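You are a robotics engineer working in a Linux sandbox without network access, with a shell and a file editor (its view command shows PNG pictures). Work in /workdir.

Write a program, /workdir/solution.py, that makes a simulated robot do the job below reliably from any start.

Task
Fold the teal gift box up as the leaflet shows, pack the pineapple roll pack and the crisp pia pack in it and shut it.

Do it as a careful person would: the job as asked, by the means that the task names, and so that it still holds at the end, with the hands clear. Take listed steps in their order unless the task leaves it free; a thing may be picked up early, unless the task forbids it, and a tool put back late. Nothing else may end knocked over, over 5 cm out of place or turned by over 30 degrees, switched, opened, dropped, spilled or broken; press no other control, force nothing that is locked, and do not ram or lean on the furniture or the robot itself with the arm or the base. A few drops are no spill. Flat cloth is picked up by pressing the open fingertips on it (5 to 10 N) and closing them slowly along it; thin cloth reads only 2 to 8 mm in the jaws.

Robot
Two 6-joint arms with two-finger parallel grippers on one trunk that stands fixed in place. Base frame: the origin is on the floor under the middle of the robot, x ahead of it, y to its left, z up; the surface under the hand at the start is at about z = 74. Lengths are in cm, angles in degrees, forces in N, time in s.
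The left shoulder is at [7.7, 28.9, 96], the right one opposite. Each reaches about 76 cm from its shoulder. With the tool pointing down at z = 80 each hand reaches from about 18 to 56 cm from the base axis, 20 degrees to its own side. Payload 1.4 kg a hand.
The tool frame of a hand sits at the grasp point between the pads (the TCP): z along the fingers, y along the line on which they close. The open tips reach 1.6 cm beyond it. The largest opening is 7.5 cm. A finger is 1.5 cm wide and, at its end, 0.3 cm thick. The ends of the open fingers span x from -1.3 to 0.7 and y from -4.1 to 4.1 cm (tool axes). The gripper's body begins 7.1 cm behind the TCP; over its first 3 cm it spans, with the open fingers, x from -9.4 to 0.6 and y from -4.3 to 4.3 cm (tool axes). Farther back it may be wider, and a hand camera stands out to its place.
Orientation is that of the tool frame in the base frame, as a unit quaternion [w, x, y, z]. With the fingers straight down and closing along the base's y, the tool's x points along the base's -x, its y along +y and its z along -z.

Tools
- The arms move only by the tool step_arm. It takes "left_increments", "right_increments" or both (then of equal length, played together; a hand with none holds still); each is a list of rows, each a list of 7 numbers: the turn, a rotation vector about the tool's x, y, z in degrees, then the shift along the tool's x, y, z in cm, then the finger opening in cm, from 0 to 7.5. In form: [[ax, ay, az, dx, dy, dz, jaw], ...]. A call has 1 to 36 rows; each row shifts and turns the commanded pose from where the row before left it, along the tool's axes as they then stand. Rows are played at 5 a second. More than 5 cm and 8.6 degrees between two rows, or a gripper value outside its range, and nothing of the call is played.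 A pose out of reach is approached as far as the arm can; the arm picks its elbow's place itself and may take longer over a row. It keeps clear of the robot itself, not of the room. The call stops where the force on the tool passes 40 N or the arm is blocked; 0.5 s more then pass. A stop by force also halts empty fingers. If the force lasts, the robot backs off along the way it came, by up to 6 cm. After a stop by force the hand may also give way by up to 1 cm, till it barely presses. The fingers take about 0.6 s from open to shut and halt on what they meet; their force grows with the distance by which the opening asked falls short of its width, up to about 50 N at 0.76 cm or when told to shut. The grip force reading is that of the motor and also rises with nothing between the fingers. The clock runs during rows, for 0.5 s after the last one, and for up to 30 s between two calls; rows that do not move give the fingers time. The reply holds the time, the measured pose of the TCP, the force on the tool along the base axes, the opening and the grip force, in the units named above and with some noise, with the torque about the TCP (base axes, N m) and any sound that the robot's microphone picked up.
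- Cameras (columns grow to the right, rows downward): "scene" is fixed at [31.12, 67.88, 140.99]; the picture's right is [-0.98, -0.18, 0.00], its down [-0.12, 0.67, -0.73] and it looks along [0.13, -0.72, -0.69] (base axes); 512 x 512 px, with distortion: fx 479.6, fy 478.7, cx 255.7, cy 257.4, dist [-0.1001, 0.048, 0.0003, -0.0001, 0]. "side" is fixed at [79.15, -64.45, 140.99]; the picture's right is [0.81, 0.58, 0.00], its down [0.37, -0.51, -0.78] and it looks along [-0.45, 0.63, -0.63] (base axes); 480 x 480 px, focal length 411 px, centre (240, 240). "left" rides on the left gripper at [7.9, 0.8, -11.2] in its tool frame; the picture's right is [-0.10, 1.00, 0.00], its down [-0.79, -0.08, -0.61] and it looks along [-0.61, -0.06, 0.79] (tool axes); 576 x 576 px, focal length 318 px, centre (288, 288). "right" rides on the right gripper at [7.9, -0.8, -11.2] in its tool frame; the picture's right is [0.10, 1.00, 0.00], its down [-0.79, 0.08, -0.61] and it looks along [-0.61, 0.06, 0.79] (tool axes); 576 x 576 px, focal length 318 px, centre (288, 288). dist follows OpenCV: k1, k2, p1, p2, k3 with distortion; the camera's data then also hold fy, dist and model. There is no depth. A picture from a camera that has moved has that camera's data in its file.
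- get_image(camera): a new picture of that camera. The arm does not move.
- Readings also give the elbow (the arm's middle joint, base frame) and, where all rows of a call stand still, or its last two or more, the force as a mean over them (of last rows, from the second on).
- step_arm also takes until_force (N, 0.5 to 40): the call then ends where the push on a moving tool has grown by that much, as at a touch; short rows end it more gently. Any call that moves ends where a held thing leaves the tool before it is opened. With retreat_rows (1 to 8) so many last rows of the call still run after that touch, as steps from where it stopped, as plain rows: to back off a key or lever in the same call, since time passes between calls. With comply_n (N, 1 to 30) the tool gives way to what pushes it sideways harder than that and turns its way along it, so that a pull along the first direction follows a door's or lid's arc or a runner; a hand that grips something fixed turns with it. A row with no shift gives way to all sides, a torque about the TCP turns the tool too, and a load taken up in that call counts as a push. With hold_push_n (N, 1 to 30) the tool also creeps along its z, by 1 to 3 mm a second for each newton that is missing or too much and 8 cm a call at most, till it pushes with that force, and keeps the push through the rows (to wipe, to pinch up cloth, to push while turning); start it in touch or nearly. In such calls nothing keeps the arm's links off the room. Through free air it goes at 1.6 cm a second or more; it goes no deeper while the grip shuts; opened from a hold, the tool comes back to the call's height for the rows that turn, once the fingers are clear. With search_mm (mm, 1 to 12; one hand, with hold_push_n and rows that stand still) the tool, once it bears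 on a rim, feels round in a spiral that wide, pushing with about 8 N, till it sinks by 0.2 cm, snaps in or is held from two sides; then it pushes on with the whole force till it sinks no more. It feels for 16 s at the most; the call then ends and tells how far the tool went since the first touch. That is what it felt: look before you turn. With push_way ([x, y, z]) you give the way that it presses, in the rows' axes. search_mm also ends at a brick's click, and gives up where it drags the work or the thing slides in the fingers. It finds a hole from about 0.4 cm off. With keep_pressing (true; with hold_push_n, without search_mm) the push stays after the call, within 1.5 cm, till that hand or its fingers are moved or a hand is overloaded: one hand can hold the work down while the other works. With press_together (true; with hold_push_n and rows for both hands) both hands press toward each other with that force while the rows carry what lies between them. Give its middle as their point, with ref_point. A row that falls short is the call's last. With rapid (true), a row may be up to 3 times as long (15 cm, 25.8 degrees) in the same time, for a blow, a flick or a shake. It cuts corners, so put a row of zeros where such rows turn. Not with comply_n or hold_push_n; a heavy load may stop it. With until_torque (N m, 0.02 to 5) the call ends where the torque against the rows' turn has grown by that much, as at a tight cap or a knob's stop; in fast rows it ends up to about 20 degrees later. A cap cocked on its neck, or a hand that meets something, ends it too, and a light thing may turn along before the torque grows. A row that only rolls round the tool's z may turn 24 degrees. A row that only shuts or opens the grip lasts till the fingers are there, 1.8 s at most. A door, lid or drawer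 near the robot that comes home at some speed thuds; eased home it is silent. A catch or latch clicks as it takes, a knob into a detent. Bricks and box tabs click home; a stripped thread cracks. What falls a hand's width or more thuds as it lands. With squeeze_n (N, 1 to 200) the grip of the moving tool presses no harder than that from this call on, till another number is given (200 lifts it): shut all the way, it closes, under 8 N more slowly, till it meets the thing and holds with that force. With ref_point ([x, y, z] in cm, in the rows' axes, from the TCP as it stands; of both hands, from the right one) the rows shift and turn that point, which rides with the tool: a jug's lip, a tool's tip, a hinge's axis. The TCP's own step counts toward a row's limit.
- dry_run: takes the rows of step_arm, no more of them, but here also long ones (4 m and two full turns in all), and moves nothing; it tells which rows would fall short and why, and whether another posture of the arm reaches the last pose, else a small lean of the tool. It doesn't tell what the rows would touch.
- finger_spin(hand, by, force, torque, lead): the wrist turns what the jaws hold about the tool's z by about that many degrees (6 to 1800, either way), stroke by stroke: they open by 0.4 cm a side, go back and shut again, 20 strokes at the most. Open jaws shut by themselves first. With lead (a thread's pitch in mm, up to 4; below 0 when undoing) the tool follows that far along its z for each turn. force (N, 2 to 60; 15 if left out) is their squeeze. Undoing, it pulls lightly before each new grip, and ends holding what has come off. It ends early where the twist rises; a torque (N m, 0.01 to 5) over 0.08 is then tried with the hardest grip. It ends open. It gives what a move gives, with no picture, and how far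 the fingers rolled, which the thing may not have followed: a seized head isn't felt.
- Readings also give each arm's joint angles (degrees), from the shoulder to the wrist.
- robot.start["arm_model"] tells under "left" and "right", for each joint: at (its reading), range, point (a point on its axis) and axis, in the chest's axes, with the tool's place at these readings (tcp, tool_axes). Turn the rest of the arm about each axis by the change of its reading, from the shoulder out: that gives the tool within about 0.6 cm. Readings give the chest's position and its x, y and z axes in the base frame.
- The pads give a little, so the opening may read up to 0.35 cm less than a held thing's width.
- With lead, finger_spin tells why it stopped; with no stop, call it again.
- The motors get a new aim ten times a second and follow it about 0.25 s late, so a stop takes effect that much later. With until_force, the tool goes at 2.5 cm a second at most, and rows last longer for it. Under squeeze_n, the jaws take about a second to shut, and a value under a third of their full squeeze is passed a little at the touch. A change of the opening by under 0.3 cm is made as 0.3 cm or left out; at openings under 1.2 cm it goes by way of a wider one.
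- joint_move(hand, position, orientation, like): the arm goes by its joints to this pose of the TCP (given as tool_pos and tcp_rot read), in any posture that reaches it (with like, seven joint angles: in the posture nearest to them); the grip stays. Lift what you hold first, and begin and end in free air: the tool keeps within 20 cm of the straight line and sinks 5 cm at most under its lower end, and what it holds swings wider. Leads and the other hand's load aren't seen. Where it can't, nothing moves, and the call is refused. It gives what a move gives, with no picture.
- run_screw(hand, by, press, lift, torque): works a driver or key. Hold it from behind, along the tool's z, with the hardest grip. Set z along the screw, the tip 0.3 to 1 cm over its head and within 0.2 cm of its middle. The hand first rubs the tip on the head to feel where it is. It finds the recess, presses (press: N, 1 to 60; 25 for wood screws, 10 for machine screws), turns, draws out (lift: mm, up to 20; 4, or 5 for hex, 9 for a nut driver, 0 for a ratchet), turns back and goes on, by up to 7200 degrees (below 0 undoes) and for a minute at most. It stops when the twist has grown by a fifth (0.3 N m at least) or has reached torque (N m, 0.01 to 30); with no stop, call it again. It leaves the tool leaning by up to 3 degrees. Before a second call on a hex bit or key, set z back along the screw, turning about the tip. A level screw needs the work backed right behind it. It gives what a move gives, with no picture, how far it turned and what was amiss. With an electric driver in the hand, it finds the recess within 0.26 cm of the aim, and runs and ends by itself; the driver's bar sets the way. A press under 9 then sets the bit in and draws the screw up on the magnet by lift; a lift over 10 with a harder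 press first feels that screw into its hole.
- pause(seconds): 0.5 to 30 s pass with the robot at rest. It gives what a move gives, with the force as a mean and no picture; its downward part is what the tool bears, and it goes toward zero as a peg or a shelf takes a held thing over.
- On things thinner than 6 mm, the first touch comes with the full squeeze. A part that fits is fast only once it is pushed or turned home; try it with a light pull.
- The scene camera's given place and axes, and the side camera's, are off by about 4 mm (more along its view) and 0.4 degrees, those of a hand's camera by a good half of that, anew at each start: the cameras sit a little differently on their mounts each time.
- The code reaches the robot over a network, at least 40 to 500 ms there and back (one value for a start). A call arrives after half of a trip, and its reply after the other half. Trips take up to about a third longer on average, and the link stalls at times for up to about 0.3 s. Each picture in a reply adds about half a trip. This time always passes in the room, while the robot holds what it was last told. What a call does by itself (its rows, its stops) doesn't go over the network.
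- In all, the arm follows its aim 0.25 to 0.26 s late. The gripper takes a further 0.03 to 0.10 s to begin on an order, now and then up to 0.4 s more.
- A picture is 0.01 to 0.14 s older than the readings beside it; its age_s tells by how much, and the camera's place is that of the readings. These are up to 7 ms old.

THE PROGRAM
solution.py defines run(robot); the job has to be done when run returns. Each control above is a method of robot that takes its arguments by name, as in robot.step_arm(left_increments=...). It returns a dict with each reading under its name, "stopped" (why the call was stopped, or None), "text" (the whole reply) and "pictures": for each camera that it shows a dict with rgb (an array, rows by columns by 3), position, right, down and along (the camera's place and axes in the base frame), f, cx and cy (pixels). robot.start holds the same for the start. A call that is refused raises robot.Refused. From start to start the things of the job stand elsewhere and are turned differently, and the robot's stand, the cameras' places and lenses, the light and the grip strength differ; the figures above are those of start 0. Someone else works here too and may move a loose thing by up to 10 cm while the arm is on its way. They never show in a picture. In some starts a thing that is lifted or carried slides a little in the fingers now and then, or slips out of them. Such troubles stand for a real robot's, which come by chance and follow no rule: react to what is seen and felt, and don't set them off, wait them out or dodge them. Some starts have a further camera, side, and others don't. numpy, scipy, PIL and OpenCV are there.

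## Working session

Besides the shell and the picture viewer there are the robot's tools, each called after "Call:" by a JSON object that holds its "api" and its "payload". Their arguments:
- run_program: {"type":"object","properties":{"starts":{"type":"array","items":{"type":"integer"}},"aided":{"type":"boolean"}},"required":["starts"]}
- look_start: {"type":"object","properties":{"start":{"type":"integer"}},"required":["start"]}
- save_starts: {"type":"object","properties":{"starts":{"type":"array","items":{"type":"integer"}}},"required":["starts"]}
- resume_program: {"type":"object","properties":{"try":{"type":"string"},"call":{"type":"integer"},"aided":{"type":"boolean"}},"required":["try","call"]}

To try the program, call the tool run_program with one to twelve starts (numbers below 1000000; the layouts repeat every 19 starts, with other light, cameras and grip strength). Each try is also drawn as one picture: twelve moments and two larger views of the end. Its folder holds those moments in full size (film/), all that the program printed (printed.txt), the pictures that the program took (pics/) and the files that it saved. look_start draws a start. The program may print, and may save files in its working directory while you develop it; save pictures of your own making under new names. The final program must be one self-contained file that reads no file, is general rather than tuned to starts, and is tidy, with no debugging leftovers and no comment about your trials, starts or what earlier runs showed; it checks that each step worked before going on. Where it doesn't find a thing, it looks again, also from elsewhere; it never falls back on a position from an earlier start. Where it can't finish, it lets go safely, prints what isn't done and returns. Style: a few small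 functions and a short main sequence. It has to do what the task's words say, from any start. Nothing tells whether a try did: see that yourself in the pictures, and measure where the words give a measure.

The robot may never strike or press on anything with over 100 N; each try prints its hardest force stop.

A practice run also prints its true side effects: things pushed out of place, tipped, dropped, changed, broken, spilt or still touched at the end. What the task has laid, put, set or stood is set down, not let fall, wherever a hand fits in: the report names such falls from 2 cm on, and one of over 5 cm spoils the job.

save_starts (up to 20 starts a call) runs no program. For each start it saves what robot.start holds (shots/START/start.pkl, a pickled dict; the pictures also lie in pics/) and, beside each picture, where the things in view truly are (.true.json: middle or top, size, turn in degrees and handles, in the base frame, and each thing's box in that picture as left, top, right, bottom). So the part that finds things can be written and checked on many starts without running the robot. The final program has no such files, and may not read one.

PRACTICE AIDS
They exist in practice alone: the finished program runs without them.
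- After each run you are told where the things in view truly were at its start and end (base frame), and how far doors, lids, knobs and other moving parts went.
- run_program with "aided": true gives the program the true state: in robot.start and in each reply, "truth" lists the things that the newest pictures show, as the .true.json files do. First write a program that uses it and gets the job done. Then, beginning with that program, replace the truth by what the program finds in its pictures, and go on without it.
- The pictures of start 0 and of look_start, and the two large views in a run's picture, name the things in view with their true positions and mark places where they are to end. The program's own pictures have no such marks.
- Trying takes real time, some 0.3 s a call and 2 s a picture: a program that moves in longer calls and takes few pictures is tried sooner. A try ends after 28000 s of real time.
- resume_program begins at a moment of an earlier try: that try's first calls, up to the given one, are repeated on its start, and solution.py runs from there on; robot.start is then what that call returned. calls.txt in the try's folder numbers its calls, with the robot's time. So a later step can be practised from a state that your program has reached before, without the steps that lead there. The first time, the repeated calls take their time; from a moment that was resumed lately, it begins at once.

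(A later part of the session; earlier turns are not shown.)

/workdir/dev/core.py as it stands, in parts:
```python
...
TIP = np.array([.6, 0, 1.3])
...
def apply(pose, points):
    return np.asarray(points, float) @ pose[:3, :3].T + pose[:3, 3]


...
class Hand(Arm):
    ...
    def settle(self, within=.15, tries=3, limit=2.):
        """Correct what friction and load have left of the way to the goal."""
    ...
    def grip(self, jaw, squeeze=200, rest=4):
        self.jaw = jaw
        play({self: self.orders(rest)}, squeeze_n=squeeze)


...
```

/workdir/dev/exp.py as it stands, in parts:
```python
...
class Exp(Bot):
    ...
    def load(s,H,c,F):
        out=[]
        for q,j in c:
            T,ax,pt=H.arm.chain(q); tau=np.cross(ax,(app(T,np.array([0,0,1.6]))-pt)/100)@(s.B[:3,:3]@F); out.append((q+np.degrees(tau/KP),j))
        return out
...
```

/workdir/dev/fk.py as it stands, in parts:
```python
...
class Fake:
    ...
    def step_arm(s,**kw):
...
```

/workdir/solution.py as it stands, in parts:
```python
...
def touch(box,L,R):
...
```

```bash
cd /workdir && for s in 0 4 7; do echo "--- $s"; grep -E 'take_pack:95|park:11[67]' runs/088_start$s/log.txt | cut -c1-150; done; echo; sed -n '/^#76/,/^#90/p' runs/088_start4/log.txt | cut -c1-220; echo; sed -n '/^#119/,/^#130/p' runs/088_start7/log.txt | cut -c1-220; cat > /tmp/t.py <<'EOF'
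from core import *
import pickle,glob
np.set_printoptions(precision=2,suppress=True,linewidth=200)
for f in sorted(glob.glob('/workdir/runs/088*/touch.pkl')):
    for row in pickle.load(open(f,'rb')):
        print([ (float(round(apply(T,TIP)[2]-74,2)), float(round(apply(T,[(x,y,1.6) for x in(.55,-.3) for y in(.3,-.3)])[:,2].min()-74,2))) for T,G in row])
EOF
dev/py /tmp/t.py; ls runs/088_start14 runs/088_start14/pics | tr '\n' ' '
```

```text
--- 0
  51 49.0 park>take_pack:95 R at [ -9.9 -29.5   0.4] err [-0.   0.1 -0.1] w 5.16 F [-1. -0.  2.] gap 0.6
  52 51.4 park_packs>park:116 R at [-12.7 -35.6   1.8] err [-0.2  0.1 -0.1] w 5.16 F [ 3. -1. -1.] gap 0.8
  53 52.9 park_packs>park:117 R at [-13.  -35.5   0.2] err [-0.5  0.1 -0.2] w 5.16 F [-2.  1.  4.] gap 0.8
  69 71.5 park>take_pack:95 L at [ 8.1 28.9  0.4] err [-0.1 -0.1 -0.1] w 4.13 F [-1.  0.  3.] gap 0.8
  70 74.0 park_packs>park:116 L at [ 4.9 42.4  1.6] err [-0.3 -0.  -0.3] w 4.13 F [ 2.  0. -2.] gap 0.9
  71 75.6 park_packs>park:117 L at [ 4.7 42.5  0.4] err [-0.5  0.   0. ] w 4.13 F [-2. -1.  8.] gap 0.9
--- 4
  46 72.3 park>take_pack:95 R at [ 17.7 -27.    0.6] err [ 0.6 -0.2  0.1] w 5.08 F [-1.  1.  1.] gap 0.7
  47 75.0 park_packs>park:116 R at [ 27.9 -24.8   2.1] err [ 0.1 -0.2  0.2] w 5.08 F [-4.  1.  1.] gap 0.4
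  48 77.1 park_packs>park:117 R at [ 27.7 -24.8   0.6] err [ 0.  -0.1  0.2] w 5.08 F [-0.  0.  4.] gap 1.2
  62 99.9 park>take_pack:95 L at [-20.7  29.3   0.3] err [-0.2 -0.  -0.2] w 4.28 F [-1. -1.  3.] gap 0.4
  63 103.2 park_packs>park:116 L at [-19.5  39.8   2. ] err [-0.1 -0.   0.1] w 4.28 F [-3. -2.  1.] gap 1.1
  64 105.2 park_packs>park:117 L at [-19.9  39.4   0.3] err [-0.7 -0.1 -0.1] w 4.28 F [-1. -1.  6.] gap 0.8
--- 7
  50 57.3 park>take_pack:95 R at [ 32.  -21.2   0.4] err [-0.1  0.1 -0.1] w 5.10 F [-0. -0.  2.] gap 0.7
  51 60.5 park_packs>park:116 R at [ 38.4 -28.6   1.8] err [-0.2  0.1 -0.1] w 5.10 F [ 3. -0. -1.] gap 0.8
  52 62.2 park_packs>park:117 R at [ 38.4 -28.9   0.4] err [-0.5  0.   0. ] w 5.10 F [-2.  1.  6.] gap 1.0
  68 81.8 park>take_pack:95 L at [-29.7   4.1   0.5] err [ 0.2 -0.1 -0. ] w 4.61 F [-2. -0.  3.] gap 0.8
  69 83.2 park_packs>park:116 L at [-35.4   1.9   1.8] err [-0.3 -0.  -0.1] w 4.61 F [ 2.  1. -3.] gap 0.7
  70 85.0 park_packs>park:117 L at [-35.6   1.6   0.3] err [-0.5  0.  -0.1] w 4.62 F [ 1. -1.  5.] gap 0.9

#76 shift_blank>slide:133 [ 28.8  -3.7 -36.2] d[-0.2  0.2 -0.2] q0.87
  80 127.8 shift_blank>slide:135 L at [12.4 10.6  0.1] err [-0.8  0.1  0. ] w 0.00 F [-2.  1.  7.] gap 3.0 R at [ 12.8 -11.6   0.4] err [-0.6 -0.4  0.3] w 0.00 F [-4. -1. 14.] gap 1.4
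  81 132.2 shift_blank>slide:136 L at [ 3.2 16.5  0.2] err [ 0.2 -0.9  0.1] w 0.00 F [ 4. -4.  0.] gap 2.7 R at [ 12.6 -10.6   0.3] err [ -8.2 -11.    0.2] w 0.00 F [-12. -16.  28.] gap 13.1
  82 133.6 shift_blank>slide:138 L at [ 2.6 17.   0.2] err [-0.  -0.2  0.1] w 0.00 F [ 3. -5. -0.] gap 2.9
  83 135.1 shift_blank>slide:138 R at [ 12.7 -10.8   0.4] err [ -8.3 -11.2   0.3] w 0.00 F [ 1. -1.  4.] gap 19.0
! #83 shift_blank>slide:138 stopped in row 3 (right hand): the force on the tool passed its limit at 45 N (the readings are from after the stop); the commanded pose is now the measured one []
  84 136.9 shift_blank>back_off:25 L at [ 4.1 16.4  0.8] err [ 0.9 -1.4  0.6] w 1.49 F [-2.  0.  0.] gap 1.5
  85 138.5 shift_blank>back_off:26 L at [ 3.  16.4  6.8] err [ 1.6 -1.8  1.1] w 1.49 F [ 2. -2. -0.] gap 3.0
  86 141.3 back_off>withdraw:18 L at [-11.2  25.   19.3] err [ 0.5 -0.8 -0.7] w 0.00 F [ 1.  1. -2.] gap 1.9
  87 143.1 shift_blank>back_off:25 R at [ 13.5 -11.3   0.7] err [ 0.3 -0.6  0.2] w 1.49 F [ 2. -0.  1.] gap 0.7
  88 144.7 shift_blank>back_off:26 R at [ 12.3 -10.    6.5] err [0.6 0.3 0.1] w 1.49 F [ 1.  0. -1.] gap 0.8
  89 147.5 back_off>withdraw:18 R at [ 16.3 -13.8  19.7] err [-0.2 -0.4 -0.3] w 0.00 F [ 0.  1. -2.] gap 1.4
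#90 set_up>shift_blank:142 [ 27.4  -3.1 -29.8] d[-0.1  0.3  0.2] q0.92

#119 shift_blank>slide:133 [35.2  1.4 -5.2] d[ 0.2  0.1 -0.2] q0.93
  123 141.5 shift_blank>slide:135 L at [12.1 10.5  0.1] err [-1.  -0.4  0. ] w 0.00 F [-3.  0.  7.] gap 2.6 R at [ 12.5 -10.8   0.3] err [-0.5  0.3  0.2] w 0.00 F [-2. -1. 11.] gap 2.6
  124 143.3 shift_blank>slide:136 L at [12.   9.9  0.3] err [0.4 1.5 0.2] w 0.00 F [5. 2. 4.] gap 2.8 R at [ 12.5 -10.6   0.2] err [-1.  -1.6  0.1] w 0.00 F [-10.  -6.  11.] gap 1.9
  125 144.4 shift_blank>slide:138 L at [11.9  9.6  0.3] err [0.3 1.2 0.2] w 0.00 F [-2.  8.  7.] gap 3.6
  126 145.4 shift_blank>slide:138 L at [11.8  8.9  0.2] err [0.1 0.6 0.1] w 0.00 F [-4.  9.  9.] gap 4.1
  127 146.5 shift_blank>slide:138 R at [ 12.5 -10.5   0.2] err [-0.9 -1.5  0.1] w 0.00 F [-10.  -8.  17.] gap 3.4
  128 147.6 shift_blank>slide:138 R at [ 12.6 -10.4   0.2] err [-0.9 -1.4  0.1] w 0.00 F [-12. -11.  23.] gap 4.8
  129 149.7 shift_blank>slide:139 L at [12.2  8.8  8. ] err [-0.2 -1.4  0. ] w 0.00 F [-1.  0. -2.] gap 1.5 R at [14.7 -9.8  8.3] err [0.6 0.8 0.3] w 0.00 F [-0. -0. -1.] gap 1.1
#130 shift_blank>slide:140 [35.3  1.4 -5.2] d[ 0.3  0.1 -0.2] q0.93
[(0.05, -0.23), (0.03, -0.25)]
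[(0.04, -0.19), (-0.04, -0.27)]
[(-0.05, -0.43), (-0.02, -0.4)]
[(-0.02, -0.22), (-0.06, -0.25)]
[(0.03, -0.37), (0.04, -0.36)]
[(-0.07, -0.36), (0.32, 0.03)]
[(-0.13, -0.37), (0.26, 0.02)]
[(-0.2, -0.57), (0.08, -0.3)]
[(-0.18, -0.36), (0.17, -0.01)]
[(-0.04, -0.43), (0.43, 0.03)]
runs/088_start14: at_park_packs.pkl at_survey.pkl calls.txt film film.png log.txt pics pre11.pkl pre14.pkl pre17.pkl pre20.pkl pre23.pkl pre26.pkl pre6.pkl printed.txt solution.py  runs/088_start14/pics: 000_left.json 000_left.png 000_right.json 000_right.png 000_scene.json 000_scene.png 000_side.json 000_side.png 002_scene.json 002_scene.png 003_right.json 003_right.png 004_left.json 004_left.png 005_side.json 005_side.png 006_scene.json 006_scene.png 007_right.json 007_right.png 008_left.json 008_left.png 009_side.json 009_side.png 011_left.json 011_left.png 012_right.json 012_right.png 015_left.json 015_left.png 016_right.json 016_right.png 019_left.json 019_left.png 020_right.json 020_right.png 022_left.json 022_left.png 024_right.json 024_right.png 027_left.json 027_left.png 028_right.json 028_right.png 030_left.json 030_left.png 032_right.json 032_right.png 034_scene.json 034_scene.png 035_right.json 035_right.png 036_left.json 036_left.png 037_side.json 037_side.png 038_scene.json 038_scene.png 039_right.json 039_right.png 040_left.json 040_left.png 041_side.json 041_side.png 042_scene.json 042_scene.png 043_right.json 043_right.png 044_left.json 044_left.png 045_side.json 045_side.png 049_right.json 049_right.png 058_scene.json 058_scene.png 059_right.json 059_right.png 060_left.json 060_left.png 061_side.json 061_side.png 063_scene.json 063_scene.png 064_right.json 064_right.png 065_left.json 065_left.png 066_side.json 066_side.png 068_scene.json 068_scene.png 069_right.json 069_right.png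 070_left.json 070_left.png 071_side.json 071_side.png 073_scene.json 073_scene.png 074_right.json 074_right.png 075_left.json 075_left.png 076_side.json 076_side.png 
```

```bash
cd /workdir && sed -n '43,50p' runs/088_start14/calls.txt | cut -c1-250; cat runs/088_start14/printed.txt | head; cat dev/ovl.py; cat > /tmp/t.py <<'EOF'
import cv2,numpy as np
d='/workdir/runs/088_start14/pics/'
ims=[cv2.resize(cv2.imread(d+n+'.png'),(400,400)) for n in('049_right','064_right','074_right')]
cv2.imwrite('/tmp/a.png',np.hstack(ims))
EOF
dev/py /tmp/t.py
```

```text
43 50.1 s get_image
44 52.0 s step_arm
45 56.3 s step_arm
46 59.2 s step_arm
47 60.9 s step_arm
48 63.7 s step_arm
49 67.5 s step_arm
50 67.8 s get_image
STOP in park_packs the crisp pia pack is not to be seen
from sight import *
import sight
def overlay(T,v,state=None,size=None):
    state=T.state if state is None else state
    im=v.lens['rgb'].copy(); rims=T.rims(state); im[(v.clear==0)&(v.evidence==0)]//=2
    for u in v.edges[:,:2]: im[tuple(np.clip(u[::-1].round().astype(int),0,len(im)-1))]=(255,255,0)
    for u in v.silhouette(rims)[1]: cv2.circle(im,u.round().astype(int),1,(255,0,0),-1)
    return cv2.resize(im,(size,size),interpolation=cv2.INTER_AREA) if size else im
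def sheet(ims,cols=4):
    ims=ims+[0*ims[0]]*(-len(ims)%cols); cv2.imwrite('/tmp/a.png',np.vstack([np.hstack(ims[i:i+cols]) for i in range(0,len(ims),cols)])[...,::-1])
class Still:
    def __init__(s,start): s.start=start
```

View /tmp/a.png

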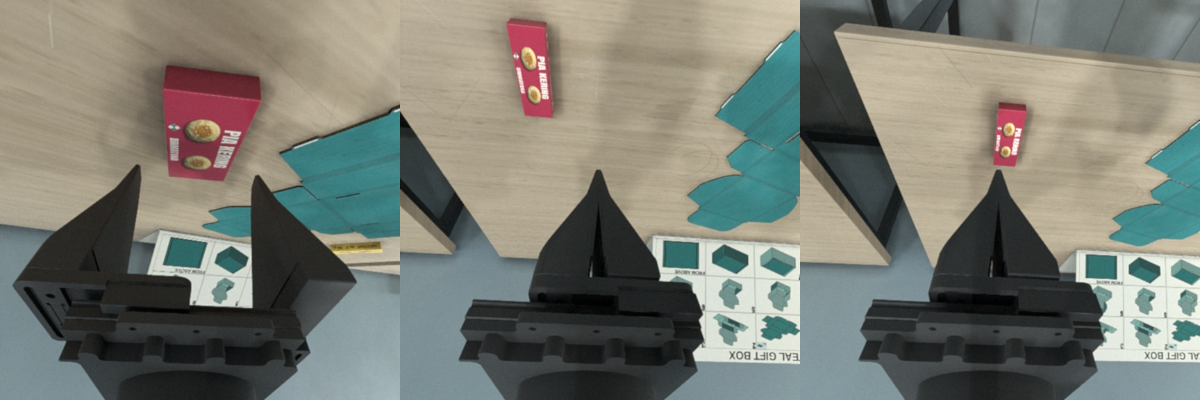

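```bash
cd /workdir
cat > solution.py <<'EOF'
def run(robot):
    def g(j,s,n=3):
        r=robot.step_arm(right_increments=n*[[0,0,0,0,0,0,j]],squeeze_n=s); print(j,s,r['clock'],r['right_width'],r['right_gripper_force'],[l for l in r['text'].split('\n') if 'heard' in l])
    g(5.6,3); g(5.05,3); g(4.7,3); g(0,3)
    for s in 4,5,6,7,8,10,12,15,18,22: g(0,s)
EOF
```

```text
(no output)
```

Call:
{"api": "resume_program", "payload": {"try": "088_start14", "call": 44}}

```text
start 14: the program ran to its end; ended at 72 s after 14 calls; force stops 0; side effects: gift pia broken; gift pia is still touched; picture: runs/089_start14/film.png
truly, at the start (base frame, cm): teal gift box middle [43.9, 5.6, 74.1], turned -108.0 degrees; pineapple roll pack middle [61.5, 30.3, 74.9], turned -22.0 degrees; teal gift box inside top [44.3, 5.5, 74.3], turned -108.0 degrees; crisp pia pack middle [43.2, -22.9, 74.9], turned 22.0 degrees; teal gift box right front ear middle [32.2, -1.7, 74.1], turned to -0.0 degrees (shut 90.0, open 0.0); teal gift box right inner wall middle [38.2, -11.6, 74.1], turned to 0.0 degrees (shut 90.0, open 0.0); teal gift box right wall top middle [39.3, -8.4, 74.1], turned to 0.0 degrees (shut 90.0, open 0.0); teal gift box right outer wall middle [40.3, -5.2, 74.1], turned to -0.0 degrees (shut 90.0, open 0.0); teal gift box front wall middle [35.4, 8.4, 74.1], turned to 0.0 degrees (shut 90.0, open 0.0); teal gift box right back ear middle [49.0, -7.2, 74.1], turned to 0.0 degrees (shut 90.0, open 0.0); teal gift box back wall middle [52.4, 2.8, 74.1], turned to -0.0 degrees (shut 90.0, open 0.0); teal gift box left front ear middle [38.8, 18.5, 74.1], turned to -0.0 degrees (shut 90.0, open 0.0); teal gift box right lid wing middle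 [57.9, -8.9, 74.1], turned to 0.0 degrees (shut 90.0, open 0.0); teal gift box left outer wall middle [47.5, 16.5, 74.1], turned to -0.0 degrees (shut 90.0, open 0.0); teal gift box left inner wall middle [49.5, 22.9, 74.1], turned to 0.0 degrees (shut 90.0, open 0.0); teal gift box lid middle [60.8, 0.1, 74.1], turned to -0.0 degrees (shut 90.0, open 0.0)
truly, at the end (base frame, cm): teal gift box middle [43.9, 5.6, 74.1], turned -108.0 degrees; pineapple roll pack middle [61.5, 30.3, 74.9], turned -22.0 degrees; teal gift box inside top [44.3, 5.5, 74.3], turned -108.0 degrees; crisp pia pack middle [43.3, -22.9, 74.9], turned 22.0 degrees; teal gift box right inner wall middle [38.2, -11.6, 74.1], turned to 0.0 degrees (shut 90.0, open 0.0); teal gift box right wall top middle [39.3, -8.4, 74.1], turned to 0.0 degrees (shut 90.0, open 0.0); teal gift box right back ear middle [49.0, -7.2, 74.1], turned to 0.0 degrees (shut 90.0, open 0.0); teal gift box right outer wall middle [40.3, -5.2, 74.1], turned to -0.0 degrees (shut 90.0, open 0.0); teal gift box right lid wing middle [57.9, -8.9, 74.1], turned to 0.0 degrees (shut 90.0, open 0.0); teal gift box left front ear middle [38.8, 18.5, 74.1], turned to -0.0 degrees (shut 90.0, open 0.0); teal gift box right front ear middle [32.2, -1.7, 74.1], turned to -0.0 degrees (shut 90.0, open 0.0); teal gift box left wall top middle [48.5, 19.7, 74.1], turned to 0.0 degrees (shut 90.0, open 0.0); teal gift box left outer wall middle [47.5, 16.5, 74.1], turned to -0.0 degrees (shut 90.0, open 0.0); teal gift box left inner wall middle [49.5, 22.9, 74.1], turned to 0.0 degrees (shut 90.0, open 0.0); teal gift box front wall middle [35.4, 8.4, 74.1], turned to 0.0 degrees (shut 90.0, open 0.0); teal gift box back wall middle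 [52.4, 2.8, 74.1], turned to -0.0 degrees (shut 90.0, open 0.0)
truly, parts that move: teal gift box right front ear turns from 90 (shut) to 0 (open) degrees: -0 at the start, -0 to -0 on the way, -0 at the end; teal gift box right inner wall turns from 90 (shut) to 0 (open) degrees: 0 at the start, 0 to 0 on the way, 0 at the end; teal gift box right wall top turns from 90 (shut) to 0 (open) degrees: 0 at the start, 0 to 0 on the way, 0 at the end; teal gift box right outer wall turns from 90 (shut) to 0 (open) degrees: -0 at the start, -0 to -0 on the way, -0 at the end; teal gift box front wall turns from 90 (shut) to 0 (open) degrees: 0 at the start, 0 to 0 on the way, 0 at the end; teal gift box right back ear turns from 90 (shut) to 0 (open) degrees: 0 at the start, 0 to 0 on the way, 0 at the end; teal gift box back wall turns from 90 (shut) to 0 (open) degrees: -0 at the start, -0 to -0 on the way, -0 at the end; teal gift box left front ear turns from 90 (shut) to 0 (open) degrees: -0 at the start, -0 to -0 on the way, -0 at the end
5.6 3 54.1 5.7 0.0 []
5.05 3 55.7 5.15 2.4 []
4.7 3 57.1 5.15 2.4 []
0 3 58.4 5.15 2.3 []
0 4 59.8 4.79 8.0 []
0 5 61.1 4.79 7.6 []
0 6 62.5 4.79 8.1 []
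0 7 63.9 4.79 7.9 []
0 8 65.2 4.79 7.4 []
0 10 66.5 4.79 7.3 []
0 12 67.9 4.79 7.7 []
0 15 69.3 4.52 8.7 []
0 18 70.7 4.16 14.1 []
0 22 72.0 3.57 16.8 []
```

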